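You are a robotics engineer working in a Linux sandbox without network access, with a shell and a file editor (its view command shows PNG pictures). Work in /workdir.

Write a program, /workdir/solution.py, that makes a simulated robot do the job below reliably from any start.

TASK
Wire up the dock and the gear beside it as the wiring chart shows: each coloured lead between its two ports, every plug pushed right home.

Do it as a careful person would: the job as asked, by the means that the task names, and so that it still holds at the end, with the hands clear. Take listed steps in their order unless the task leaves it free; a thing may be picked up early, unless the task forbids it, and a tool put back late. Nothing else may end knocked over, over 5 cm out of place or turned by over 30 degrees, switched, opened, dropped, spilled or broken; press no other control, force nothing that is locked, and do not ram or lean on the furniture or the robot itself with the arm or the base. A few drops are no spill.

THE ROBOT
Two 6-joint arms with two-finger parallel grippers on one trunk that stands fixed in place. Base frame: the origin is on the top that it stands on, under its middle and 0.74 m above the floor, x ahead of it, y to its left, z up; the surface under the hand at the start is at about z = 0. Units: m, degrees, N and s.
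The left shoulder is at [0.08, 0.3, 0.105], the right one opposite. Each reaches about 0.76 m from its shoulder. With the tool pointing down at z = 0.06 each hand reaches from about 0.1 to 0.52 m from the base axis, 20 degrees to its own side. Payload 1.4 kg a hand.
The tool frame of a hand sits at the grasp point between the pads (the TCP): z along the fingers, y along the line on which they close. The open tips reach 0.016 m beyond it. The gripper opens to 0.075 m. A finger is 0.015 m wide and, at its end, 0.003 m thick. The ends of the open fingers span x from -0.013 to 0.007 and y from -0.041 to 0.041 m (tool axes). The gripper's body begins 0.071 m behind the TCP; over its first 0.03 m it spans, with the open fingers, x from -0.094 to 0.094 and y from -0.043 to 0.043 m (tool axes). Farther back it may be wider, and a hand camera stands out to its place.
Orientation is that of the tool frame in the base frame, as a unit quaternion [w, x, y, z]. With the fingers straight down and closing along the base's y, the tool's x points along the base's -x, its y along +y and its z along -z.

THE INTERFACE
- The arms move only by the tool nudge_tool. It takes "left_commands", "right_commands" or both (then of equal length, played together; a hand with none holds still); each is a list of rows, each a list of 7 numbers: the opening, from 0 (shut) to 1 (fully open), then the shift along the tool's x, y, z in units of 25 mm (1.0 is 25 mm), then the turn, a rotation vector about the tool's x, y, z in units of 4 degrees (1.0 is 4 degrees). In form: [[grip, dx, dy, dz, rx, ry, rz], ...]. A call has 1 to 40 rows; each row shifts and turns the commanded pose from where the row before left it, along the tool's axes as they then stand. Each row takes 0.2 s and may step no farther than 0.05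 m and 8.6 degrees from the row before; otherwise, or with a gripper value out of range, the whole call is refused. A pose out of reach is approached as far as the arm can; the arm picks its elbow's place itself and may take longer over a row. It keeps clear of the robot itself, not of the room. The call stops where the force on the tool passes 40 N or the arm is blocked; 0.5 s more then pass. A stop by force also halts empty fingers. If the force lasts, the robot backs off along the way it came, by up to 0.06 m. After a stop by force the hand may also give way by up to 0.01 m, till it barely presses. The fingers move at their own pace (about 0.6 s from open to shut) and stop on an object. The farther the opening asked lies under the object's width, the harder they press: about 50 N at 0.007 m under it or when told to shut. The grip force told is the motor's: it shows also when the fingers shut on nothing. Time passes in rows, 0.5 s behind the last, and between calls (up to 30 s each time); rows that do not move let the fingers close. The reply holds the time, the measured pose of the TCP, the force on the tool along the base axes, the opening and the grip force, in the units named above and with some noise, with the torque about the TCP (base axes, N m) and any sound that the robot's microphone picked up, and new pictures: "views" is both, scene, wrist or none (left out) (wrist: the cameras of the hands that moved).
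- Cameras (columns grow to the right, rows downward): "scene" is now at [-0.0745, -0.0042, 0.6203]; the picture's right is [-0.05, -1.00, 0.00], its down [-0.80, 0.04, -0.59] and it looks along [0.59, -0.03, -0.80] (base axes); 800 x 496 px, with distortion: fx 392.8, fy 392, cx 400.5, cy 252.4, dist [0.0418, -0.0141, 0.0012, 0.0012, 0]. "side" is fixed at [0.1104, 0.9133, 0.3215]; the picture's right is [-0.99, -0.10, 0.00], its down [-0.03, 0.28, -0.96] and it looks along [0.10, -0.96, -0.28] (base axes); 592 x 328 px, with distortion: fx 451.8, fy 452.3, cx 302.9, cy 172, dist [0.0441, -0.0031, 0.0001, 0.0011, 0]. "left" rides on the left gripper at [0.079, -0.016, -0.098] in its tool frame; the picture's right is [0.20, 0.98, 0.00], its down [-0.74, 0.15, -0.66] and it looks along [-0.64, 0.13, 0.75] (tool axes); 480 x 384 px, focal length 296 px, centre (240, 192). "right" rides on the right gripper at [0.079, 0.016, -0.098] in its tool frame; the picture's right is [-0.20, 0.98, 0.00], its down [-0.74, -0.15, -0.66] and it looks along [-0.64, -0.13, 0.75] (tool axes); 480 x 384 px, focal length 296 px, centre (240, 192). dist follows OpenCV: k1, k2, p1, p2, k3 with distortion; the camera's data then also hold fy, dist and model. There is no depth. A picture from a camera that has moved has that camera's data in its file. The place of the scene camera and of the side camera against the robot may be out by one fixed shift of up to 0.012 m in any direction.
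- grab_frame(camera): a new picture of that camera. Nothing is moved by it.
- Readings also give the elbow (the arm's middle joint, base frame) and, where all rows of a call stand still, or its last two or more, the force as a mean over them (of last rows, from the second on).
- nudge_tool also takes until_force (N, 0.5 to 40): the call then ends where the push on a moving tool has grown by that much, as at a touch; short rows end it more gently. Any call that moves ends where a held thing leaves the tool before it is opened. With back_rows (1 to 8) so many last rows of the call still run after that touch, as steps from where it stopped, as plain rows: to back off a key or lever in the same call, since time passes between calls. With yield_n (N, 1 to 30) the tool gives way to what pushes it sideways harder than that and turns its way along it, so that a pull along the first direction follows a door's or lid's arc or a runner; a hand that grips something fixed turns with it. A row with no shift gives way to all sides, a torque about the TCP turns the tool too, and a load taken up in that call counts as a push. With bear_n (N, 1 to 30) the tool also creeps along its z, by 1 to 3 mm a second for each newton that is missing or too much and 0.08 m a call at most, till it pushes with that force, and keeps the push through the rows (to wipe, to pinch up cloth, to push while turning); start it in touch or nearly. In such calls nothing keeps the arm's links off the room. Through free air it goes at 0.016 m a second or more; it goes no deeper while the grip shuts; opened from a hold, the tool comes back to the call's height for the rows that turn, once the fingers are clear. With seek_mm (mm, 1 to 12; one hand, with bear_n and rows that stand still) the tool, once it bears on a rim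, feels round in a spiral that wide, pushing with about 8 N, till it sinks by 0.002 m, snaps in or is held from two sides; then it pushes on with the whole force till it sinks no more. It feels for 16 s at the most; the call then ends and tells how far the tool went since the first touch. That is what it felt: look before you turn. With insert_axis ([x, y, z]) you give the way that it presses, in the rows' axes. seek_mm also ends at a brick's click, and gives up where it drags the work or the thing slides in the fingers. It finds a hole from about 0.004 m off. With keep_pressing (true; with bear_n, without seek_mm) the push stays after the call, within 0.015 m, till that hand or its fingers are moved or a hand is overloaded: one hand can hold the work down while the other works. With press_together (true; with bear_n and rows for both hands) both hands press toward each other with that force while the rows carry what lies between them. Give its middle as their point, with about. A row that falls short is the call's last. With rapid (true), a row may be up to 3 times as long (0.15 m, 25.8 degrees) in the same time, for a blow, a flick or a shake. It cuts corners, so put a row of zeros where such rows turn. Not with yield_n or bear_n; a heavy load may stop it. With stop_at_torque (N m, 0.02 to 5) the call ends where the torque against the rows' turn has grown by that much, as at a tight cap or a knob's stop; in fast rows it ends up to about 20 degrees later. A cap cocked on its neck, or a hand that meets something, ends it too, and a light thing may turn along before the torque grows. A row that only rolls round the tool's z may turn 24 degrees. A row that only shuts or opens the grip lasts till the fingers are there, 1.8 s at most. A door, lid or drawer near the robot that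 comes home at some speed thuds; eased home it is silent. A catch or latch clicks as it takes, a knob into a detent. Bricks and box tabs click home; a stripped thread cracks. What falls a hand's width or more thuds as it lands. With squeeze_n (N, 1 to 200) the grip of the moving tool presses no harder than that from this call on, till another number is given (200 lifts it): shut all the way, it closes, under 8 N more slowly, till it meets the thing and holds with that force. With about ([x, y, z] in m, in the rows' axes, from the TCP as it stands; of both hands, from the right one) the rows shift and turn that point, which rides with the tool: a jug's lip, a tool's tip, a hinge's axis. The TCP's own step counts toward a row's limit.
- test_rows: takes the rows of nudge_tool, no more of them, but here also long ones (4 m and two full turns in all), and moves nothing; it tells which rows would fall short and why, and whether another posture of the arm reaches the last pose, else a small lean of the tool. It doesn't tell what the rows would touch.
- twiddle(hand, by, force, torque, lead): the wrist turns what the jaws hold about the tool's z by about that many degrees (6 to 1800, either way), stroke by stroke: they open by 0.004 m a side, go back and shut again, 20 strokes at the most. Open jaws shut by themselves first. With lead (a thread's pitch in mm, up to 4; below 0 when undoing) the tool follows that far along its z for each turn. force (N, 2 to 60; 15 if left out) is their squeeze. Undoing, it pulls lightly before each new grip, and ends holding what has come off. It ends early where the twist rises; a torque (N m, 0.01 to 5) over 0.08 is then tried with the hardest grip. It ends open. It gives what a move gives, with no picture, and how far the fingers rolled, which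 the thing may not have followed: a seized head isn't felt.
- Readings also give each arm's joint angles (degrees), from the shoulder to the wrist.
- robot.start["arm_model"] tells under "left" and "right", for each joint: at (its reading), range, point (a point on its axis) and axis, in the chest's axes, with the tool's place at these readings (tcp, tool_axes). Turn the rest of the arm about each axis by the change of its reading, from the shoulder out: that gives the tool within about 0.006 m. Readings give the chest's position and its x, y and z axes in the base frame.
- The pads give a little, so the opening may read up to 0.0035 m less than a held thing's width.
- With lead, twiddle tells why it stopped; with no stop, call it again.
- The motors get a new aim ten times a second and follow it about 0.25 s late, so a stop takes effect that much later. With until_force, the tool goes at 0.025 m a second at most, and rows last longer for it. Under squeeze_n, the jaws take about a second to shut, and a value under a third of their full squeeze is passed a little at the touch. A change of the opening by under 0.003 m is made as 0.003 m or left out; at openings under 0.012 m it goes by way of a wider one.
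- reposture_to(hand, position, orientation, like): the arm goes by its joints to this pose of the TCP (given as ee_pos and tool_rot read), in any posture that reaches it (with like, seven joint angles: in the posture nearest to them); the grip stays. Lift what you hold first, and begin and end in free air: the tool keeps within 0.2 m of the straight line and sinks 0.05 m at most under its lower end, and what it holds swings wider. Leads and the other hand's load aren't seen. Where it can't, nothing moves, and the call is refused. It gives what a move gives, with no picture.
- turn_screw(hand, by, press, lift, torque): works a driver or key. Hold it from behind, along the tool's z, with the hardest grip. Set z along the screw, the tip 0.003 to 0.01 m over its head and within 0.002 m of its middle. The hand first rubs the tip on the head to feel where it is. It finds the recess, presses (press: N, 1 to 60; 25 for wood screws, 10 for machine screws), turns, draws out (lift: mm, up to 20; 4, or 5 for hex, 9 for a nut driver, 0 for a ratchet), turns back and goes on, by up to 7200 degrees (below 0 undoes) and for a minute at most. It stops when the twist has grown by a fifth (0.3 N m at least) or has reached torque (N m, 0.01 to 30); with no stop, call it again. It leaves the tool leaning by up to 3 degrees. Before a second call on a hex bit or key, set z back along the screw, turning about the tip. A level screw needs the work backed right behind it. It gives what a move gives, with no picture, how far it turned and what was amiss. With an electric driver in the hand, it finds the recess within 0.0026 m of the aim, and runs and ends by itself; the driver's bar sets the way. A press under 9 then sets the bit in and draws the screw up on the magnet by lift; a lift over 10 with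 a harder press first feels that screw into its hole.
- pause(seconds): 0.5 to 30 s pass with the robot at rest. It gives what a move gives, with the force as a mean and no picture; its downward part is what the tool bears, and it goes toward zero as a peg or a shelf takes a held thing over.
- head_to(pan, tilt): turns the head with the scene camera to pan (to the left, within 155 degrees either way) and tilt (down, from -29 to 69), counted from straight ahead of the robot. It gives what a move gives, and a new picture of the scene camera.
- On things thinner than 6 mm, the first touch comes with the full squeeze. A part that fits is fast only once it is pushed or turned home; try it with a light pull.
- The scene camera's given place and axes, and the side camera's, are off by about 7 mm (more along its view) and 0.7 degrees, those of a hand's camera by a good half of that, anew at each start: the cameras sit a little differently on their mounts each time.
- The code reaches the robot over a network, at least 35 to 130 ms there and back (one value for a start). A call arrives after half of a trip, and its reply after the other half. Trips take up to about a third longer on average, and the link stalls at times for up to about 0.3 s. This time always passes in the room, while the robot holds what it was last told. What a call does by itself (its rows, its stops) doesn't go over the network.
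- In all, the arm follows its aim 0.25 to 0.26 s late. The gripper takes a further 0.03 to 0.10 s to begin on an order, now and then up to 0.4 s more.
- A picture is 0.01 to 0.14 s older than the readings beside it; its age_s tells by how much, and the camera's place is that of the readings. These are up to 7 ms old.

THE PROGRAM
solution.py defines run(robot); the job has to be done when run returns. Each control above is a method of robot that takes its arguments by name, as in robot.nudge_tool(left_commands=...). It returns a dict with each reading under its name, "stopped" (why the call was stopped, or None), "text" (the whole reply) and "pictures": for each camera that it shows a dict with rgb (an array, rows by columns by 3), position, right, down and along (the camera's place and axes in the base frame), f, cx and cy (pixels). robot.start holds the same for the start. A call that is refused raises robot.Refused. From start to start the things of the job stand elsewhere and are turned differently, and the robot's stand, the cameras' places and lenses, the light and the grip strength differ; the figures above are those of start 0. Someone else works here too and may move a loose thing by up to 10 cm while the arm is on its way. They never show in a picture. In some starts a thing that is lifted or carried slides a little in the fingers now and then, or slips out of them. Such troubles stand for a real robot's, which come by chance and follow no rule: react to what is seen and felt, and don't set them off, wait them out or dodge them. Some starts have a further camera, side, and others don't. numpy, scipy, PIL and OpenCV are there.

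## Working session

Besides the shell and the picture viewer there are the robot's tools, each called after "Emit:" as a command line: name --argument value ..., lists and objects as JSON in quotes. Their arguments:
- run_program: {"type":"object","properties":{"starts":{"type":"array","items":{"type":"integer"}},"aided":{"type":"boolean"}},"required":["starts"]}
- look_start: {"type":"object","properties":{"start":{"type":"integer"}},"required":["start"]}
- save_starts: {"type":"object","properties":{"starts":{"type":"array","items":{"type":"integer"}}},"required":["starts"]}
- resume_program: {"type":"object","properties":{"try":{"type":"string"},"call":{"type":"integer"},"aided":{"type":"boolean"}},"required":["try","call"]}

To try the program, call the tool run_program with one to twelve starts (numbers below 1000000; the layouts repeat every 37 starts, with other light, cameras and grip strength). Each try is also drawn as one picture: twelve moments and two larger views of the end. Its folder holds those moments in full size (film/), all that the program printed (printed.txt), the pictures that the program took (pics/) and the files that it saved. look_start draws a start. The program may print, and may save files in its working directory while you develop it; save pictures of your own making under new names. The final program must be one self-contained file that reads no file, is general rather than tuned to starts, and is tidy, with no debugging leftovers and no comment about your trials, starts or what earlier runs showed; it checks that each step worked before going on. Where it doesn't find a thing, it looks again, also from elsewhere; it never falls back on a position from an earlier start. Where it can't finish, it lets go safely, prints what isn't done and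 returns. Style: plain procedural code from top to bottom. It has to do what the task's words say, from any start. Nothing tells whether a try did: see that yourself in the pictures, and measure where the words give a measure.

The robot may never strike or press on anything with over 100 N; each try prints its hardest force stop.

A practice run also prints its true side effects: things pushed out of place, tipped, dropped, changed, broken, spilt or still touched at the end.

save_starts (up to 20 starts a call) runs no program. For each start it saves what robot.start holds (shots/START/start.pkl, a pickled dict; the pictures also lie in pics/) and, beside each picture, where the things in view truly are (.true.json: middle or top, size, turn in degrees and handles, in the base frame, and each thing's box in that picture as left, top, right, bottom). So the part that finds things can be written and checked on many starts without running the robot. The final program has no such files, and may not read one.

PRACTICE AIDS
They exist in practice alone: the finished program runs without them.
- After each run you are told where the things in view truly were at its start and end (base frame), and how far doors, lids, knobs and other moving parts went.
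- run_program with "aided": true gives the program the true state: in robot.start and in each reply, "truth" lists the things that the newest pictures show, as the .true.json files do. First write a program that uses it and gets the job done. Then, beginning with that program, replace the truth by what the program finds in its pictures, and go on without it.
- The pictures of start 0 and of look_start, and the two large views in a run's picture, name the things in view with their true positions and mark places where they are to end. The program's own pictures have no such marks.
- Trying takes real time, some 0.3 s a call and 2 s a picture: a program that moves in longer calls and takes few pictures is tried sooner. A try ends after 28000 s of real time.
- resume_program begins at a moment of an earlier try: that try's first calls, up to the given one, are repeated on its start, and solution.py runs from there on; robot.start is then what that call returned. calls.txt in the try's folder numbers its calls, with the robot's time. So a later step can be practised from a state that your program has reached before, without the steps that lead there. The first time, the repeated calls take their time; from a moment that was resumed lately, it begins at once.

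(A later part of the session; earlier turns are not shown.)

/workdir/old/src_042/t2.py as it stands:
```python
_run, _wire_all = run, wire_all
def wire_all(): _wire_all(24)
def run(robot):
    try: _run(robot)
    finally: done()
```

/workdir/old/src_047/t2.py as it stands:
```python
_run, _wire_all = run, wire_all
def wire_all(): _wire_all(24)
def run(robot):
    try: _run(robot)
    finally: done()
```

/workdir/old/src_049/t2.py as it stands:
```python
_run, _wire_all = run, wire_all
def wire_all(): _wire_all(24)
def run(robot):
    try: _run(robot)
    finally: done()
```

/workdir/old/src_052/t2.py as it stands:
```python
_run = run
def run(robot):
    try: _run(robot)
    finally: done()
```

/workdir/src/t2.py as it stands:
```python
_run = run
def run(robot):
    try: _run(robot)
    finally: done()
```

View /workdir/runs/057_start145/film.png

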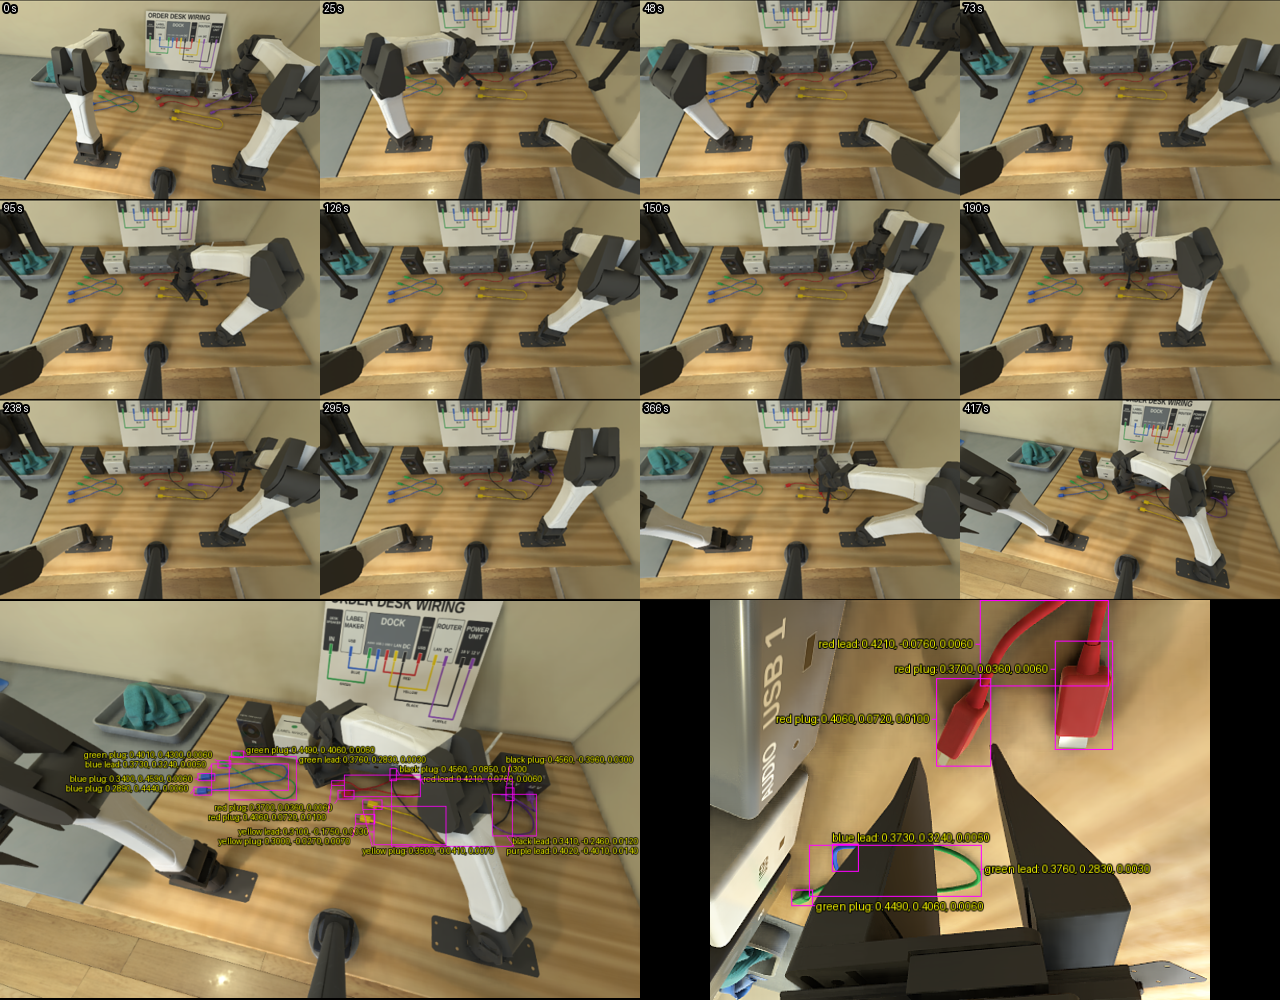

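```bash
cd /workdir && ./mk t2.py && python3 -c "import ast;ast.parse(open('solution.py').read())" && cp -r src old/src_060
```

```text
(no output)
```

Emit:
run_program --starts '[148,155,163,182,183,174,169,156,160,178,166,175]'

```text
start 148: the program ran to its end; ended at 922 s after 885 calls; force stops 0; side effects: none; picture: runs/060_start148/film.png
truly, at the start (base frame, m): green lead middle [0.418, 0.267, 0.003]; green plug middle [0.342, 0.387, 0.006], turned 33.0 degrees; green plug middle [0.39, 0.409, 0.006], turned 33.0 degrees; blue lead middle [0.259, 0.239, 0.003]; blue plug middle [0.212, 0.378, 0.006], turned 9.0 degrees; blue plug middle [0.265, 0.378, 0.006], turned 9.0 degrees; red lead middle [0.388, -0.039, 0.003]; red plug middle [0.404, 0.066, 0.006], turned 24.0 degrees; red plug middle [0.455, 0.08, 0.006], turned 24.0 degrees; yellow lead middle [0.232, -0.033, 0.003]; yellow plug middle [0.203, 0.113, 0.007], turned 1.0 degrees; yellow plug middle [0.255, 0.106, 0.007], turned 1.0 degrees; black lead middle [0.309, -0.342, 0.004]; black plug middle [0.233, -0.213, 0.007], turned 18.0 degrees; black plug middle [0.288, -0.207, 0.007], turned 24.0 degrees; purple lead middle [0.337, -0.264, 0.003]
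truly, at the end (base frame, m): green lead middle [0.383, 0.292, 0.012]; green plug middle [0.458, 0.445, 0.03], turned -90.0 degrees; green plug middle [0.458, 0.215, 0.03], turned -90.0 degrees; blue lead middle [0.333, 0.217, 0.014]; blue plug middle [0.455, 0.325, 0.03], turned -90.0 degrees; blue plug middle [0.455, 0.165, 0.03], turned -90.0 degrees; red lead middle [0.33, 0.055, 0.011]; red plug middle [0.455, 0.115, 0.03], turned -90.0 degrees; red plug middle [0.456, -0.067, 0.03], turned -90.0 degrees; yellow lead middle [0.341, -0.042, 0.013]; yellow plug middle [0.458, -0.152, 0.03], turned -90.0 degrees; yellow plug middle [0.457, 0.065, 0.03], turned -90.0 degrees; black lead middle [0.367, -0.141, 0.017]; black plug middle [0.456, -0.296, 0.03], turned -90.0 degrees; black plug middle [0.456, 0.015, 0.03], turned -90.0 degrees; purple lead middle [0.319, -0.286, 0.011]

start 155: the program ran to its end; ended at 1037 s after 860 calls; force stops 0; side effects: none; picture: runs/060_start155/film.png
truly, at the start (base frame, m): green lead middle [0.418, 0.015, 0.003]; green plug middle [0.381, 0.16, 0.006], turned 4.0 degrees; green plug middle [0.434, 0.156, 0.006], turned 4.0 degrees; blue lead middle [0.137, 0.02, 0.003]; blue plug middle [0.102, 0.163, 0.006], turned 4.0 degrees; blue plug middle [0.154, 0.158, 0.006], turned 4.0 degrees; red lead middle [0.279, -0.169, 0.003]; red plug middle [0.329, -0.031, 0.006], turned -30.0 degrees; red plug middle [0.37, -0.064, 0.006], turned -30.0 degrees; yellow lead middle [0.277, -0.283, 0.005]; yellow plug middle [0.237, -0.141, 0.007], turned 5.0 degrees; yellow plug middle [0.29, -0.142, 0.007], turned 6.0 degrees; black lead middle [0.234, -0.369, 0.003]; black plug middle [0.136,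 -0.258, 0.007], turned 33.0 degrees; black plug middle [0.185, -0.241, 0.007], turned 29.0 degrees; purple lead middle [0.425, -0.46, 0.003]
truly, at the end (base frame, m): green lead middle [0.327, 0.126, 0.012]; green plug middle [0.458, 0.245, 0.03], turned -90.0 degrees; green plug middle [0.458, 0.015, 0.03], turned -90.0 degrees; blue lead middle [0.32, 0.038, 0.013]; blue plug middle [0.456, 0.125, 0.03], turned -90.0 degrees; blue plug middle [0.456, -0.035, 0.03], turned -90.0 degrees; red lead middle [0.321, -0.182, 0.013]; red plug middle [0.455, -0.085, 0.03], turned -90.0 degrees; red plug middle [0.455, -0.267, 0.03], turned -90.0 degrees; yellow lead middle [0.359, -0.277, 0.016]; yellow plug middle [0.458, -0.135, 0.03], turned -90.0 degrees; yellow plug middle [0.457, -0.352, 0.03], turned -90.0 degrees; black lead middle [0.373, -0.333, 0.017]; black plug middle [0.455, -0.185, 0.031], turned -89.0 degrees; black plug middle [0.455, -0.496, 0.03], turned -90.0 degrees; purple lead middle [0.319, -0.472, 0.011]

start 163: the program ran to its end; ended at 995 s after 775 calls; force stops 0; side effects: none; picture: runs/060_start163/film.png
truly, at the start (base frame, m): green lead middle [0.439, 0.176, 0.024]; green plug middle [0.376, 0.295, 0.006], turned 32.0 degrees; green plug middle [0.425, 0.316, 0.006], turned 32.0 degrees; blue lead middle [0.372, 0.245, 0.003]; blue plug middle [0.341, 0.389, 0.006], turned 2.0 degrees; blue plug middle [0.393, 0.383, 0.006], turned 2.0 degrees; red lead middle [0.316, -0.158, 0.003]; red plug middle [0.366, -0.021, 0.006], turned -30.0 degrees; red plug middle [0.407, -0.054, 0.006], turned -30.0 degrees; yellow lead middle [0.194, -0.185, 0.004]; yellow plug middle [0.208, -0.039, 0.007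], turned -15.0 degrees; yellow plug middle [0.256, -0.06, 0.007], turned -15.0 degrees; black lead middle [0.173, -0.333, 0.003]; black plug middle [0.163, -0.187, 0.007], turned -6.0 degrees; black plug middle [0.213, -0.2, 0.007], turned -6.0 degrees; purple lead middle [0.357, -0.377, 0.003]
truly, at the end (base frame, m): green lead middle [0.36, 0.199, 0.016]; green plug middle [0.458, 0.115, 0.03], turned -90.0 degrees; green plug middle [0.458, 0.345, 0.03], turned -90.0 degrees; blue lead middle [0.328, 0.149, 0.015]; blue plug middle [0.455, 0.225, 0.03], turned -90.0 degrees; blue plug middle [0.455, 0.065, 0.03], turned -91.0 degrees; red lead middle [0.322, -0.083, 0.012]; red plug middle [0.456, 0.015, 0.03], turned -90.0 degrees; red plug middle [0.455, -0.167, 0.03], turned -90.0 degrees; yellow lead middle [0.324, -0.142, 0.013]; yellow plug middle [0.457, -0.035, 0.03], turned -90.0 degrees; yellow plug middle [0.457, -0.252, 0.03], turned -90.0 degrees; black lead middle [0.339, -0.243, 0.015]; black plug middle [0.456, -0.085, 0.03], turned -89.0 degrees; black plug middle [0.456, -0.396, 0.03], turned -90.0 degrees; purple lead middle [0.319, -0.381, 0.012]

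start 182: the program ran to its end; ended at 1066 s after 746 calls; force stops 3, the hardest at 47 N; side effects: none; picture: runs/060_start182/film.png
truly, at the start (base frame, m): green lead middle [0.376, 0.283, 0.003]; green plug middle [0.401, 0.43, 0.006], turned -21.0 degrees; green plug middle [0.449, 0.406, 0.006], turned -18.0 degrees; blue lead middle [0.373, 0.324, 0.005]; blue plug middle [0.289, 0.444, 0.006], turned 21.0 degrees; blue plug middle [0.34, 0.459, 0.006], turned 25.0 degrees; red lead middle [0.437, -0.065, 0.003]; red plug middle [0.385, 0.051, 0.006], turned 39.0 degrees; red plug middle [0.431, 0.078, 0.006], turned 39.0 degrees; yellow lead middle [0.309, -0.175, 0.003]; yellow plug middle [0.3, -0.027, 0.007], turned -6.0 degrees; yellow plug middle [0.35, -0.04, 0.007], turned -6.0 degrees; black lead middle [0.421, -0.5, 0.003]; black plug middle [0.365, -0.364, 0.007], turned 12.0 degrees; black plug middle [0.418, -0.361, 0.007], turned 12.0 degrees; purple lead middle [0.437, -0.349, 0.029]
truly, at the end (base frame, m): green lead middle [0.353, 0.185, 0.011]; green plug middle [0.458, 0.345, 0.03], turned -90.0 degrees; green plug middle [0.458, 0.115, 0.03], turned -90.0 degrees; blue lead middle [0.341, 0.18, 0.015]; blue plug middle [0.456, 0.225, 0.03], turned -90.0 degrees; blue plug middle [0.455, 0.065, 0.03], turned -91.0 degrees; red lead middle [0.331, -0.064, 0.014]; red plug middle [0.455, 0.015, 0.03], turned -90.0 degrees; red plug middle [0.455, -0.167, 0.03], turned -90.0 degrees; yellow lead middle [0.325, -0.149, 0.014]; yellow plug middle [0.458, -0.035, 0.03], turned -90.0 degrees; yellow plug middle [0.458, -0.252, 0.03], turned -90.0 degrees; black lead middle [0.342, -0.251, 0.01]; black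 plug middle [0.456, -0.085, 0.03], turned -89.0 degrees; black plug middle [0.456, -0.396, 0.03], turned -90.0 degrees; purple lead middle [0.412, -0.384, 0.018]

start 183: the program ran to its end; ended at 785 s after 615 calls; force stops 0; side effects: none; picture: runs/060_start183/film.png
truly, at the start (base frame, m): green lead middle [0.291, 0.482, 0.003]; green plug middle [0.325, 0.631, 0.006], turned -32.0 degrees; green plug middle [0.365, 0.597, 0.006], turned -32.0 degrees; blue lead middle [0.197, 0.44, 0.003]; blue plug middle [0.228, 0.583, 0.006], turned -22.0 degrees; blue plug middle [0.273, 0.556, 0.006], turned -22.0 degrees; red lead middle [0.399, 0.09, 0.003]; red plug middle [0.389, 0.236, 0.006], turned -6.0 degrees; red plug middle [0.44, 0.223, 0.006], turned -6.0 degrees; yellow lead middle [0.148, 0.09, 0.003]; yellow plug middle [0.198, 0.23, 0.007], turned -29.0 degrees; yellow plug middle [0.239, 0.198, 0.007], turned -29.0 degrees; black lead middle [0.092, -0.065, 0.004]; black plug middle [0.128, 0.077, 0.007], turned -25.0 degrees; black plug middle [0.173, 0.049, 0.007], turned -24.0 degrees; purple lead middle [0.385, -0.226, 0.003]
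truly, at the end (base frame, m): green lead middle [0.327, 0.418, 0.014]; green plug middle [0.458, 0.545, 0.03], turned -90.0 degrees; green plug middle [0.458, 0.315, 0.03], turned -90.0 degrees; blue lead middle [0.32, 0.338, 0.011]; blue plug middle [0.455, 0.425, 0.03], turned -90.0 degrees; blue plug middle [0.455, 0.265, 0.03], turned -90.0 degrees; red lead middle [0.339, 0.125, 0.012]; red plug middle [0.455, 0.033, 0.03], turned -90.0 degrees; red plug middle [0.456, 0.215, 0.03], turned -90.0 degrees; yellow lead middle [0.325, 0.052, 0.014]; yellow plug middle [0.458, 0.165, 0.03], turned -90.0 degrees; yellow plug middle [0.458, -0.052, 0.03], turned -90.0 degrees; black lead middle [0.339, -0.043, 0.014]; black plug middle [0.456, 0.115, 0.029], turned -90.0 degrees; black plug middle [0.456, -0.196, 0.03], turned -90.0 degrees; purple lead middle [0.319, -0.187, 0.011]

start 174: the program ran to its end; ended at 924 s after 717 calls; force stops 0; side effects: none; picture: runs/060_start174/film.png
truly, at the start (base frame, m): green lead middle [0.328, 0.042, 0.005]; green plug middle [0.374, 0.185, 0.006], turned -29.0 degrees; green plug middle [0.418, 0.151, 0.006], turned -25.0 degrees; blue lead middle [0.32, 0.109, 0.003]; blue plug middle [0.272, 0.248, 0.006], turned 6.0 degrees; blue plug middle [0.324, 0.246, 0.006], turned 5.0 degrees; red lead middle [0.434, -0.288, 0.003]; red plug middle [0.38, -0.165, 0.006], turned 31.0 degrees; red plug middle [0.428, -0.144, 0.006], turned 31.0 degrees; yellow lead middle [0.245, -0.32, 0.003]; yellow plug middle [0.242, -0.171, 0.007], turned -9.0 degrees; yellow plug middle [0.292, -0.186, 0.007], turned -9.0 degrees; black lead middle [0.112, -0.468, 0.003]; black plug middle [0.147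, -0.325, 0.007], turned -24.0 degrees; black plug middle [0.191, -0.353, 0.007], turned -24.0 degrees; purple lead middle [0.321, -0.589, 0.003]
truly, at the end (base frame, m): green lead middle [0.355, -0.004, 0.019]; green plug middle [0.458, 0.145, 0.03], turned -89.0 degrees; green plug middle [0.458, -0.085, 0.03], turned -90.0 degrees; blue lead middle [0.349, -0.031, 0.017]; blue plug middle [0.455, 0.025, 0.029], turned -90.0 degrees; blue plug middle [0.455, -0.135, 0.03], turned -91.0 degrees; red lead middle [0.33, -0.306, 0.012]; red plug middle [0.455, -0.185, 0.03], turned -90.0 degrees; red plug middle [0.455, -0.367, 0.03], turned -90.0 degrees; yellow lead middle [0.326, -0.339, 0.013]; yellow plug middle [0.458, -0.235, 0.03], turned -90.0 degrees; yellow plug middle [0.458, -0.452, 0.03], turned -90.0 degrees; black lead middle [0.338, -0.445, 0.015]; black plug middle [0.455, -0.286, 0.03], turned -86.0 degrees; black plug middle [0.456, -0.596, 0.03], turned -90.0 degrees; purple lead middle [0.319, -0.58, 0.012]

start 169: the program ran to its end; ended at 962 s after 722 calls; force stops 0; side effects: none; picture: runs/060_start169/film.png
truly, at the start (base frame, m): green lead middle [0.409, 0.238, 0.004]; green plug middle [0.333, 0.309, 0.006], turned 87.0 degrees; green plug middle [0.326, 0.368, 0.006], turned 49.0 degrees; blue lead middle [0.26, -0.062, 0.003]; blue plug middle [0.195, 0.073, 0.006], turned 8.0 degrees; blue plug middle [0.247, 0.072, 0.006], turned 8.0 degrees; red lead middle [0.367, -0.407, 0.003]; red plug middle [0.35, -0.282, 0.006], turned 25.0 degrees; red plug middle [0.401, -0.267, 0.006], turned 25.0 degrees; yellow lead middle [0.257, -0.311, 0.003]; yellow plug middle [0.203, -0.173, 0.007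], turned 11.0 degrees; yellow plug middle [0.255, -0.17, 0.007], turned 11.0 degrees; black lead middle [0.124, -0.526, 0.003]; black plug middle [0.151, -0.381, 0.007], turned -20.0 degrees; black plug middle [0.197, -0.407, 0.007], turned -20.0 degrees; purple lead middle [0.432, -0.58, 0.003]
truly, at the end (base frame, m): green lead middle [0.368, 0.027, 0.023]; green plug middle [0.458, 0.145, 0.03], turned -90.0 degrees; green plug middle [0.458, -0.085, 0.03], turned -90.0 degrees; blue lead middle [0.322, -0.072, 0.012]; blue plug middle [0.456, 0.025, 0.03], turned -90.0 degrees; blue plug middle [0.455, -0.135, 0.03], turned -90.0 degrees; red lead middle [0.327, -0.3, 0.011]; red plug middle [0.455, -0.185, 0.03], turned -90.0 degrees; red plug middle [0.455, -0.367, 0.03], turned -90.0 degrees; yellow lead middle [0.328, -0.34, 0.013]; yellow plug middle [0.458, -0.235, 0.03], turned -90.0 degrees; yellow plug middle [0.457, -0.452, 0.031], turned -90.0 degrees; black lead middle [0.339, -0.443, 0.015]; black plug middle [0.455, -0.285, 0.031], turned -90.0 degrees; black plug middle [0.456, -0.596, 0.03], turned -90.0 degrees; purple lead middle [0.319, -0.567, 0.012]

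start 156: the program ran to its end; ended at 1064 s after 852 calls; force stops 2, the hardest at 40 N; side effects: none; picture: runs/060_start156/film.png
truly, at the start (base frame, m): green lead middle [0.354, -0.075, 0.003]; green plug middle [0.343, 0.068, 0.006], turned -6.0 degrees; green plug middle [0.394, 0.055, 0.006], turned -6.0 degrees; blue lead middle [0.134, 0.004, 0.003]; blue plug middle [0.139, 0.15, 0.006], turned -12.0 degrees; blue plug middle [0.189, 0.131, 0.006], turned -12.0 degrees; red lead middle [0.36, -0.324, 0.003]; red plug middle [0.329, -0.184, 0.006], turned 9.0 degrees; red plug middle [0.382, -0.184, 0.006], turned 9.0 degrees; yellow lead middle [0.222, -0.371, 0.003]; yellow plug middle [0.212, -0.219, 0.007], turned -27.0 degrees; yellow plug middle [0.255, -0.249, 0.007], turned -27.0 degrees; black lead middle [0.184, -0.497, 0.003]; black plug middle [0.174, -0.358, 0.007], turned 15.0 degrees; purple lead middle [0.428, -0.533, 0.003]; purple plug middle [0.412, -0.386, 0.007], turned -4.0 degrees
truly, at the end (base frame, m): green lead middle [0.327, 0.024, 0.012]; green plug middle [0.458, 0.145, 0.03], turned -90.0 degrees; green plug middle [0.458, -0.085, 0.03], turned -90.0 degrees; blue lead middle [0.32, -0.063, 0.013]; blue plug middle [0.456, 0.025, 0.03], turned -90.0 degrees; blue plug middle [0.455, -0.135, 0.03], turned -90.0 degrees; red lead middle [0.322, -0.273, 0.012]; red plug middle [0.455, -0.185, 0.03], turned -90.0 degrees; red plug middle [0.455, -0.367, 0.03], turned -90.0 degrees; yellow lead middle [0.328, -0.364, 0.014]; yellow plug middle [0.458, -0.235, 0.03], turned -90.0 degrees; yellow plug middle [0.458, -0.452, 0.03], turned -90.0 degrees; black lead middle [0.339, -0.443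, 0.016]; black plug middle [0.455, -0.285, 0.031], turned -90.0 degrees; black plug middle [0.456, -0.596, 0.029], turned -90.0 degrees; purple lead middle [0.337, -0.591, 0.012]

start 160: the program ran to its end; ended at 1037 s after 792 calls; force stops 0; side effects: none; picture: runs/060_start160/film.png
truly, at the start (base frame, m): green lead middle [0.41, 0.149, 0.005]; green plug middle [0.461, 0.238, 0.006], turned 0.0 degrees; green plug middle [0.513, 0.23, 0.006], turned 0.0 degrees; blue lead middle [0.349, 0.009, 0.003]; blue plug middle [0.242, 0.11, 0.006], turned 37.0 degrees; blue plug middle [0.289, 0.135, 0.006], turned 37.0 degrees; red lead middle [0.311, -0.276, 0.003]; red plug middle [0.357, -0.137, 0.006], turned -30.0 degrees; red plug middle [0.399, -0.17, 0.006], turned -27.0 degrees; yellow lead middle [0.281, -0.32, 0.004]; yellow plug middle [0.227, -0.182, 0.007], turned 12.0 degrees; yellow plug middle [0.28, -0.178, 0.007], turned 14.0 degrees; black lead middle [0.101, -0.488, 0.003]; black plug middle [0.156, -0.352, 0.007], turned -32.0 degrees; black plug middle [0.196, -0.386, 0.007], turned -32.0 degrees; purple lead middle [0.321, -0.629, 0.003]
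truly, at the end (base frame, m): green lead middle [0.37, 0.042, 0.016]; green plug middle [0.458, 0.145, 0.03], turned -90.0 degrees; green plug middle [0.458, -0.085, 0.03], turned -90.0 degrees; blue lead middle [0.32, -0.062, 0.012]; blue plug middle [0.455, 0.025, 0.03], turned -90.0 degrees; blue plug middle [0.455, -0.135, 0.03], turned -90.0 degrees; red lead middle [0.329, -0.306, 0.011]; red plug middle [0.456, -0.185, 0.03], turned -90.0 degrees; red plug middle [0.455, -0.367, 0.03], turned -90.0 degrees; yellow lead middle [0.327, -0.335, 0.012]; yellow plug middle [0.457, -0.235, 0.03], turned -90.0 degrees; yellow plug middle [0.457, -0.452, 0.03], turned -90.0 degrees; black lead middle [0.339, -0.443, 0.016]; black plug middle [0.455, -0.285, 0.031], turned -89.0 degrees; black plug middle [0.456, -0.596, 0.03], turned -90.0 degrees; purple lead middle [0.319, -0.576, 0.012]

start 178: the program ran to its end; ended at 686 s after 509 calls; force stops 0; side effects: none; picture: runs/060_start178/film.png
truly, at the start (base frame, m): green lead middle [0.36, 0.164, 0.003]; green plug middle [0.396, 0.309, 0.006], turned -24.0 degrees; green plug middle [0.44, 0.281, 0.006], turned -24.0 degrees; blue lead middle [0.109, -0.011, 0.003]; blue plug middle [0.111, 0.136, 0.006], turned -11.0 degrees; blue plug middle [0.161, 0.119, 0.006], turned -11.0 degrees; red lead middle [0.395, -0.153, 0.003]; red plug middle [0.332, -0.021, 0.006], turned 16.0 degrees; red plug middle [0.384, -0.015, 0.006], turned 16.0 degrees; yellow lead middle [0.308, -0.2, 0.003]; yellow plug middle [0.224, -0.077, 0.007], turned 24.0 degrees; yellow plug middle [0.275, -0.063, 0.007], turned 24.0 degrees; black lead middle [0.219, -0.369, 0.003]; black plug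 middle [0.197, -0.224, 0.007], turned -1.0 degrees; black plug middle [0.249, -0.233, 0.007], turned -1.0 degrees; purple lead middle [0.338, -0.513, 0.003]
truly, at the end (base frame, m): green lead middle [0.326, 0.125, 0.014]; green plug middle [0.458, 0.245, 0.03], turned -90.0 degrees; green plug middle [0.458, 0.015, 0.03], turned -90.0 degrees; blue lead middle [0.32, 0.038, 0.012]; blue plug middle [0.456, 0.125, 0.03], turned -90.0 degrees; blue plug middle [0.455, -0.035, 0.03], turned -90.0 degrees; red lead middle [0.398, -0.189, 0.011]; red plug middle [0.456, -0.085, 0.03], turned -90.0 degrees; red plug middle [0.456, -0.267, 0.03], turned -90.0 degrees; yellow lead middle [0.333, -0.26, 0.012]; yellow plug middle [0.457, -0.135, 0.03], turned -90.0 degrees; yellow plug middle [0.458, -0.352, 0.03], turned -90.0 degrees; black lead middle [0.34, -0.344, 0.012]; black plug middle [0.456, -0.185, 0.03], turned -90.0 degrees; black plug middle [0.456, -0.496, 0.03], turned -90.0 degrees; purple lead middle [0.319, -0.486, 0.011]

start 166: the program ran to its end; ended at 999 s after 842 calls; force stops 1, the hardest at 40 N; side effects: none; picture: runs/060_start166/film.png
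truly, at the start (base frame, m): green lead middle [0.329, 0.164, 0.003]; green plug middle [0.4, 0.296, 0.006], turned -38.0 degrees; green plug middle [0.436, 0.257, 0.006], turned -38.0 degrees; blue lead middle [0.165, 0.102, 0.003]; blue plug middle [0.154, 0.248, 0.006], turned -6.0 degrees; blue plug middle [0.205, 0.235, 0.006], turned -6.0 degrees; red lead middle [0.441, -0.154, 0.003]; red plug middle [0.404, -0.027, 0.006], turned 27.0 degrees; red plug middle [0.454, -0.011, 0.006], turned 26.0 degrees; yellow lead middle [0.22, -0.19, 0.003]; yellow plug middle [0.203, -0.038, 0.007], turned -16.0 degrees; yellow plug middle [0.251, -0.06, 0.007], turned -16.0 degrees; black lead middle [0.138, -0.416, 0.003]; black plug middle [0.137, -0.269, 0.007], turned -10.0 degrees; black plug middle [0.187, -0.286, 0.007], turned -10.0 degrees; purple lead middle [0.32, -0.52, 0.003]
truly, at the end (base frame, m): green lead middle [0.326, 0.126, 0.014]; green plug middle [0.458, 0.245, 0.03], turned -90.0 degrees; green plug middle [0.458, 0.015, 0.03], turned -90.0 degrees; blue lead middle [0.32, 0.039, 0.012]; blue plug middle [0.455, 0.125, 0.029], turned -90.0 degrees; blue plug middle [0.455, -0.035, 0.03], turned -90.0 degrees; red lead middle [0.345, -0.184, 0.011]; red plug middle [0.455, -0.267, 0.03], turned -90.0 degrees; red plug middle [0.455, -0.085, 0.03], turned -90.0 degrees; yellow lead middle [0.327, -0.26, 0.014]; yellow plug middle [0.458, -0.135, 0.03], turned -90.0 degrees; yellow plug middle [0.458, -0.352, 0.03], turned -90.0 degrees; black lead middle [0.339, -0.342, 0.014]; black plug middle [0.456, -0.185, 0.03], turned -90.0 degrees; black plug middle [0.456, -0.496, 0.03], turned -90.0 degrees; purple lead middle [0.319, -0.479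, 0.011]

start 175: the program ran to its end; ended at 1550 s after 1170 calls; force stops 3, the hardest at 42 N; side effects: none; picture: runs/060_start175/film.png
truly, at the start (base frame, m): green lead middle [0.399, 0.123, 0.003]; green plug middle [0.332, 0.256, 0.006], turned 17.0 degrees; green plug middle [0.385, 0.264, 0.006], turned 17.0 degrees; blue lead middle [0.169, 0.108, 0.003]; blue plug middle [0.154, 0.254, 0.006], turned -4.0 degrees; blue plug middle [0.205, 0.242, 0.006], turned -4.0 degrees; red lead middle [0.431, -0.189, 0.024]; red plug middle [0.358, -0.073, 0.006], turned 30.0 degrees; red plug middle [0.407, -0.054, 0.006], turned 30.0 degrees; yellow lead middle [0.288, -0.104, 0.003]; yellow plug middle [0.238, 0.036, 0.007], turned 9.0 degrees; yellow plug middle [0.291, 0.037, 0.007], turned 9.0 degrees; black lead middle [0.391, -0.291, 0.003]; black plug middle [0.361, -0.147, 0.007], turned 2.0 degrees; black plug middle [0.413, -0.154, 0.007], turned 2.0 degrees; purple lead middle [0.433, -0.407, 0.003]
truly, at the end (base frame, m): green lead middle [0.326, 0.225, 0.012]; green plug middle [0.458, 0.345, 0.03], turned -89.0 degrees; green plug middle [0.458, 0.115, 0.03], turned -90.0 degrees; blue lead middle [0.32, 0.137, 0.013]; blue plug middle [0.456, 0.225, 0.03], turned -90.0 degrees; blue plug middle [0.455, 0.065, 0.03], turned -90.0 degrees; red lead middle [0.326, -0.099, 0.011]; red plug middle [0.456, 0.015, 0.03], turned -90.0 degrees; red plug middle [0.455, -0.167, 0.03], turned -90.0 degrees; yellow lead middle [0.343, -0.142, 0.014]; yellow plug middle [0.457, -0.252, 0.03], turned -90.0 degrees; yellow plug middle [0.457, -0.035, 0.03], turned -90.0 degrees; black lead middle [0.366, -0.241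, 0.017]; black plug middle [0.456, -0.396, 0.03], turned -91.0 degrees; black plug middle [0.456, -0.085, 0.03], turned -89.0 degrees; purple lead middle [0.326, -0.37, 0.012]
```

```bash
cd /workdir && for d in runs/060_*; do echo $d $(cat $d/printed.txt | grep -c "Not done"); done; cat an; ./an 60 | cut -c1-260 | head -70
```

```text
runs/060_start148 0
runs/060_start155 0
runs/060_start156 0
runs/060_start160 0
runs/060_start163 0
runs/060_start166 0
runs/060_start169 0
runs/060_start174 0
runs/060_start175 0
runs/060_start178 0
runs/060_start182 0
runs/060_start183 0
#!/usr/bin/env python3
# an RUN[_START] [from to]: one line for each plug, with only what was unusual
import re,sys,glob
run=sys.argv[1]; lo,hi=map(int,sys.argv[2:4]) if len(sys.argv)>2 else (0,10**6)
for f in sorted(glob.glob(f'/workdir/runs/{int(run.split("_")[0]):03d}_start{run.split("_")[1] if "_" in run else "*"}/dbg.txt')):
    out=[]; cur=''; n=0; plain=0; odd=False
    def flush():
        global cur,odd,plain
        if cur and odd: out.append(cur)
        elif cur: plain+=1
        cur=''; odd=False
    for l in open(f):
        w=l.split(); i=int(w[0]) if w[0].lstrip('-').isdigit() else -1
        if not lo<=i<=hi: continue
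        v=[list(map(float,x.split())) for x in re.findall(r'\[([-\d\. ]+)\]',l)]
        k=w[1]; res=l.split('->')[1].split()[0] if '->' in l else ''
        pos=lambda:'(%d,%d,%d)'%(v[0][0],v[0][1],float(l.split('yaw')[1].split()[0]))
        if k in('choose_plug','search_desk','follow_lead'):
            flush(); cur=f'{i} '+('SEARCH ' if k[0]=='s' else 'FOLLOW ' if k[0]=='f' else '')+(res if res=='None' else res+pos()); odd|=res=='None' or k[0]!='c'
        elif k=='look_closely':
            c=l.split('clutter')[1].split()[0] if 'clutter' in l else ''
            cur+=f' L{w[2][0]}{i}'+('-' if res=='None' else (pos() if odd else '')+('' if c=='0' else 'c'+c)); odd|=res=='None'
        elif k=='take':
            cur+=' t'+(res[3:] if res!='None' else '-'); odd|=res=='None'
        elif k=='take_in_two_grips': cur+=' R'+(res[3:] if res!='None' else '-'); odd|=res=='None'
        elif k in('drag_cord','pass_on'): cur+=' '+k[:4].upper()+('-' if res=='None' else pos()); odd=True
        elif k=='rolled_pose': cur+=' ROLL'+l.split('roll ')[1].split()[0]; odd=True
        elif k=='peck': n+=1
        elif k=='feel':
            n=0
            if w[-1]=='False': cur+=f' NOFEEL{i}'; odd=True
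        elif k=='push' and w[2]=='False' and len(v)>2: cur+=f' NOSNAP{i}[%.0f,%.0f,%.0f]'%tuple(v[-1]); odd=True
        elif k=='push_anew': cur+=' anew'+res[0]; odd=True
        elif k=='plug_in': cur+=f' in{w[2][0]}{w[4]}{res[0]}@{i}p{n}'; odd|=res=='False' or n>3; n=0
        elif k=='look_at_port':
            g=None if res=='None' else float(res)
            if g is None or g>.0009: cur+=f' ?{w[2]}='+(res if g is None or g>1 else '%.1f'%(g*1000)); odd=True
        elif k=='press_again': cur+=f' PRESS{w[2]}'; odd=True
        elif k=='>>':
            t='POP' if 'pop' in l else 'F40' if 'passed its limit' in l else 'BLOCK' if 'blocked' in l else 'LOST' if 'left the tool' in l else 'reach' if 'out of reach' in l else ' '.join(w[2:8])
            if not cur.endswith(t): cur+=f' {t}{i}' if t!='reach' else ' reach'
            odd=True
        elif k=='get_ready' and res!='None': out.append(l.strip())
    flush(); print('==',f.split('/')[-2],'plain',plain); print('\n'.join(out))
== 060_start148 plain 9
71 red(-20,-14,106) Ll72 PASS- t023 DRAG(-69,-84,42) Ll81(-85,-75,107)c25 t000 PASS- t020 DRAG(-101,-127,62) Ll97(-92,-135,116) t171 PASS(-136,-191,30) Ll107(-135,-188,56) t171 R173 inl7T@141p1
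247 black(-244,-303,63) Lr248 t121 BLOCK271 inr10T@273p1
492 None
497 None t020 DRAG(-276,-112,73)
511 FOLLOW yellow(-276,-112,73) Lr512(-296,-104,114) t149 inr5T@538p1
== 060_start155 plain 9
71 purple(-34,-225,101) Lr72 t121 R121 NOSNAP157[4,2,-4] anewT inr11T@169p11
250 black(-351,-161,118) Lr251 PASS- t020 DRAG(-251,-302,123) Lr261(-252,-271,93)c0x82x86 t119 R121 inr6T@325p7
471 green(-41,252,92) Ll472 t112 R110 inl2F@558p13 Lr570(-114,129,38) t106 inr2T@596p1
== 060_start156 plain 8
65 purple(-5,-205,82) Lr66 PASS- t000 F4078 t038 DRAG(-69,-268,41) Lr84(-56,-185,86) t119 inr11T@108p1
114 purple(-5,-207,78) Lr115 t000 R- Lr123(-8,-204,76) t021 DRAG(-70,-272,43) Lr132(-114,-255,98)c0x-9 t018 DRAG(-104,-320,98) Lr141(-107,-321,107) t119 PASS(-158,-317,30) Lr151(-157,-308,82) t119 R119 inr9T@183p1
255 yellow(-214,-64,57) Lr256c0x54 t018 DRAG(-234,-176,81) Lr266(-197,-145,61) t150 inr8T@292p1
469 None
516 None
521 None
526 FOLLOW None Lr545- Lr549- Lr551(-352,-169,105)
551 SEARCH black(-352,-169,105) Lr552(-351,-168,105) PASS- t018 DRAG(-269,-236,145) Lr561(-246,-220,114)c22 t119 PASS(-166,-86,74) Lr571(-165,-86,73) t119 F40607 inr6T@610p3 ?10=1.6
== 060_start160 plain 8
229 red(-80,-3,76) Lr230c0x56x60 t061 LOST235 DRAG(-77,-4,75) Lr238(-76,-3,77)c0x52 t015 DRAG(-103,-122,77) Lr247(-101,-119,83) t167 inr7T@272p1
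377 green(37,433,89) Ll378 t110 R106 NOSNAP408[16,9,7] LOST409 inl2F@409p1 ?2=5.3 ?2=5.5 anewT PRESS2
436 green(-29,396,86) Ll437 t110 R106 NOFEEL458 inl0F@459p0 Ll471(-161,339,74)c3 t110 R106 inl0F@557p13 Ll569(-103,338,47)c5 t106 inl0T@596p1
602 None
607 None t015 DRAG(-297,-312,100)
621 FOLLOW black(-297,-312,100) Lr623(-294,-272,95) t118 PASS(-151,-101,60) Lr633(-153,-105,62) t118 inr6T@679p5
== 060_start163 plain 6
166 red(-103,-26,61) Lr167 t168 inr4F@246p13 Ll258(-122,32,40) t168 inl4T@283p1
289 yellow(-210,-69,61) Lr290c10x-7x-3x0x69 t023 DRAG(-229,-176,81) Lr300(-189,-114,63)c84x29 t020 DRAG(-226,-205,68) Lr309(-211,-196,74) t152 inr8T@335p1
374 black(-219,-183,80) Lr375c84x31 t000 t000 DRAG(-215,-189,63) Lr392(-211,-185,68)c119x30 t023 DRAG(-237,-274,74) Lr401(-231,-269,74) t117 inr10T@425p1
477 blue(-84,379,92) Ll478 t172 R168 inl3T@509p1 ?3=1.0
549 green(-54,290,90) Ll550c0x73x77 t109 stopped in row 2 (left hand):557 R- Ll561(-89,293,83)c58 t023 DRAG(-119,251,44) Ll571(-174,279,101) t109 R109 inl2T@602p1
608 green(-100,293,92) Ll609 t109 R109 NOSNAP646[10,-1,-0] anewT inl0T@659p1
== 060_start166 plain 9
63 red(-27,81,116) Lr64 PASS- t000 t000 DRAG(-20,86,115) Lr77(-20,87,115) PASS- t000 F4089 t014 DRAG(-73,-4,53) Lr95(-73,72,117) t169 R168 inr7T@127p1
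238 black(-276,-185,82) Lr239c15 t120 R118 inr10F@324p13 Lr336(-132,-408,3) t117 inr10T@361p1
511 blue(-313,331,95) Ll512 t000 PASS- t016 DRAG(-308,144,93) Ll527(-309,139,101)c7 t170 PASS(-181,282,61) Ll537(-187,284,66) t169 R168 inl1T@569p1
== 060_start169 plain 8
69 purple(-29,-242,99) Lr70 t120 R120 NOSNAP104[6,1,0] anewT inr11T@116p1
278 yellow(-225,24,101) Lr279c3x41 t020 DRAG(-194,-37,111) Lr289(-201,15,98)c34x31 t015 DRAG(-154,-81,118) Lr299(-111,-60,72)c0x60 t150 R150 inr8T@334p1
439 green(-153,498,174) Ll440c6 t110 PASS(-157,337,30) Ll451(-208,411,111) t110 R107 inl0T@482p1
529 None
534 None t020 DRAG(-305,-314,97)
548 FOLLOW black(-305,-314,97) Lr549(-303,-295,94) t120 PASS(-154,-115,60) Lr559(-153,-112,59) t120 inr6T@600p3
== 060_start174 plain 10
249 yellow(-183,7,76) Lr250c44x33 t026 DRAG(-189,-58,79) Lr259(-192,-52,96)c0x66 t018 DRAG(-177,-186,96) Lr270-
450 blue(-210,401,104) Ll451c9 t172 R169 inl1T@485p1 ?1=1.9 ?1=1.6 NOSNAP507[9,3,0] anewF PRESS1
513 None
518 None
523 FOLLOW None Ll526- Lr540(-325,-127,98)
540 SEARCH black(-325,-127,98) Lr541(-325,-128,98) t117 R052 Lr555(-224,-189,66) t120 R122 BLOCK584 inr6T@586p1
== 060_start175 plain 4
64 purple(-54,-267,120) Lr65c71x22x26 t000 t000 DRAG(-46,-264,118) Lr81(-26,-257,107)c0x29x47 t000 t000 DRAG(-26,-257,107) F4096 Lr97(-26,-258,107)c0x43x47 t120 R122 inr11F@186p13 Lr199(-120,-411,72)c73x96 t000 R- Lr207(-119,-413,68)c73x87x91x95 t020 DRAG(-216
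314 green(-128,182,79) Ll315 t109 R108 NOSNAP349[10,-0,3] anewT inl0T@362p1
408 purple(-107,-288,62) Lr409c115x-3x0x4x8 t018 DRAG(-137,-348,57) Lr418(-102,-343,31)c13 t119 inr9T@443p1
449 red(-163,-231,83) Lr450 t202 Lr457 ROLL30.0 t168 NOSNAP523[10,-7,8] F40524 inr4F@524p9 F40525 Ll537(-167,23,35) t171 NOSNAP577[5,1,6] anewT inl4T@590p3
596 black(-183,-284,90) Lr597c0x0x78x82 t021 DRAG(-146,-341,119) Lr606(-116,-336,78)c0x59x63 t000 t017 the right forearm leant on something,620 the right forearm leant on something,621 the right forearm leant on something,622 DRAG(-142,-464,78) Lr624(-77,-330,
708 blue(-321,247,90) Ll709 t186 R112 Ll723 ROLL0.0 DRAG- t169 R168 inl1T@755p1
761 None
766 None t000 t000 DRAG(-427,546,-179)
786 FOLLOW black(-427,546,-179) Ll788-
793 None t025 DRAG(-161,-156,137)
807 FOLLOW yellow(-161,-156,137) Lr809-
812 None Lr815(-151,-334,81)c0x92x96
815 SEARCH black(-151,-334,81) Lr816(-150,-335,78)c34x92x96 t118 R120 BLOCK847 inr10T@849p1
894 None
899 None t027 DRAG(-165,-140,44)
913 FOLLOW yellow(-165,-140,44) Lr915(-200,-15,82)c129 t000 R- Lr923(-210,-14,94)c127x88 t021 DRAG(-235,-83,64) Lr933(-267,-50,93)c38 t148 R059 Lr947(-266,-43,88) t151 inr8T@973p1
979 yellow(-244,-78,92) Lr980 t150 inr5T@1005p1 ?11=1.7 ?11=1.4 NOSNAP1044[10,2,0] anewF PRESS11
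== 060_start178 plain 12
```

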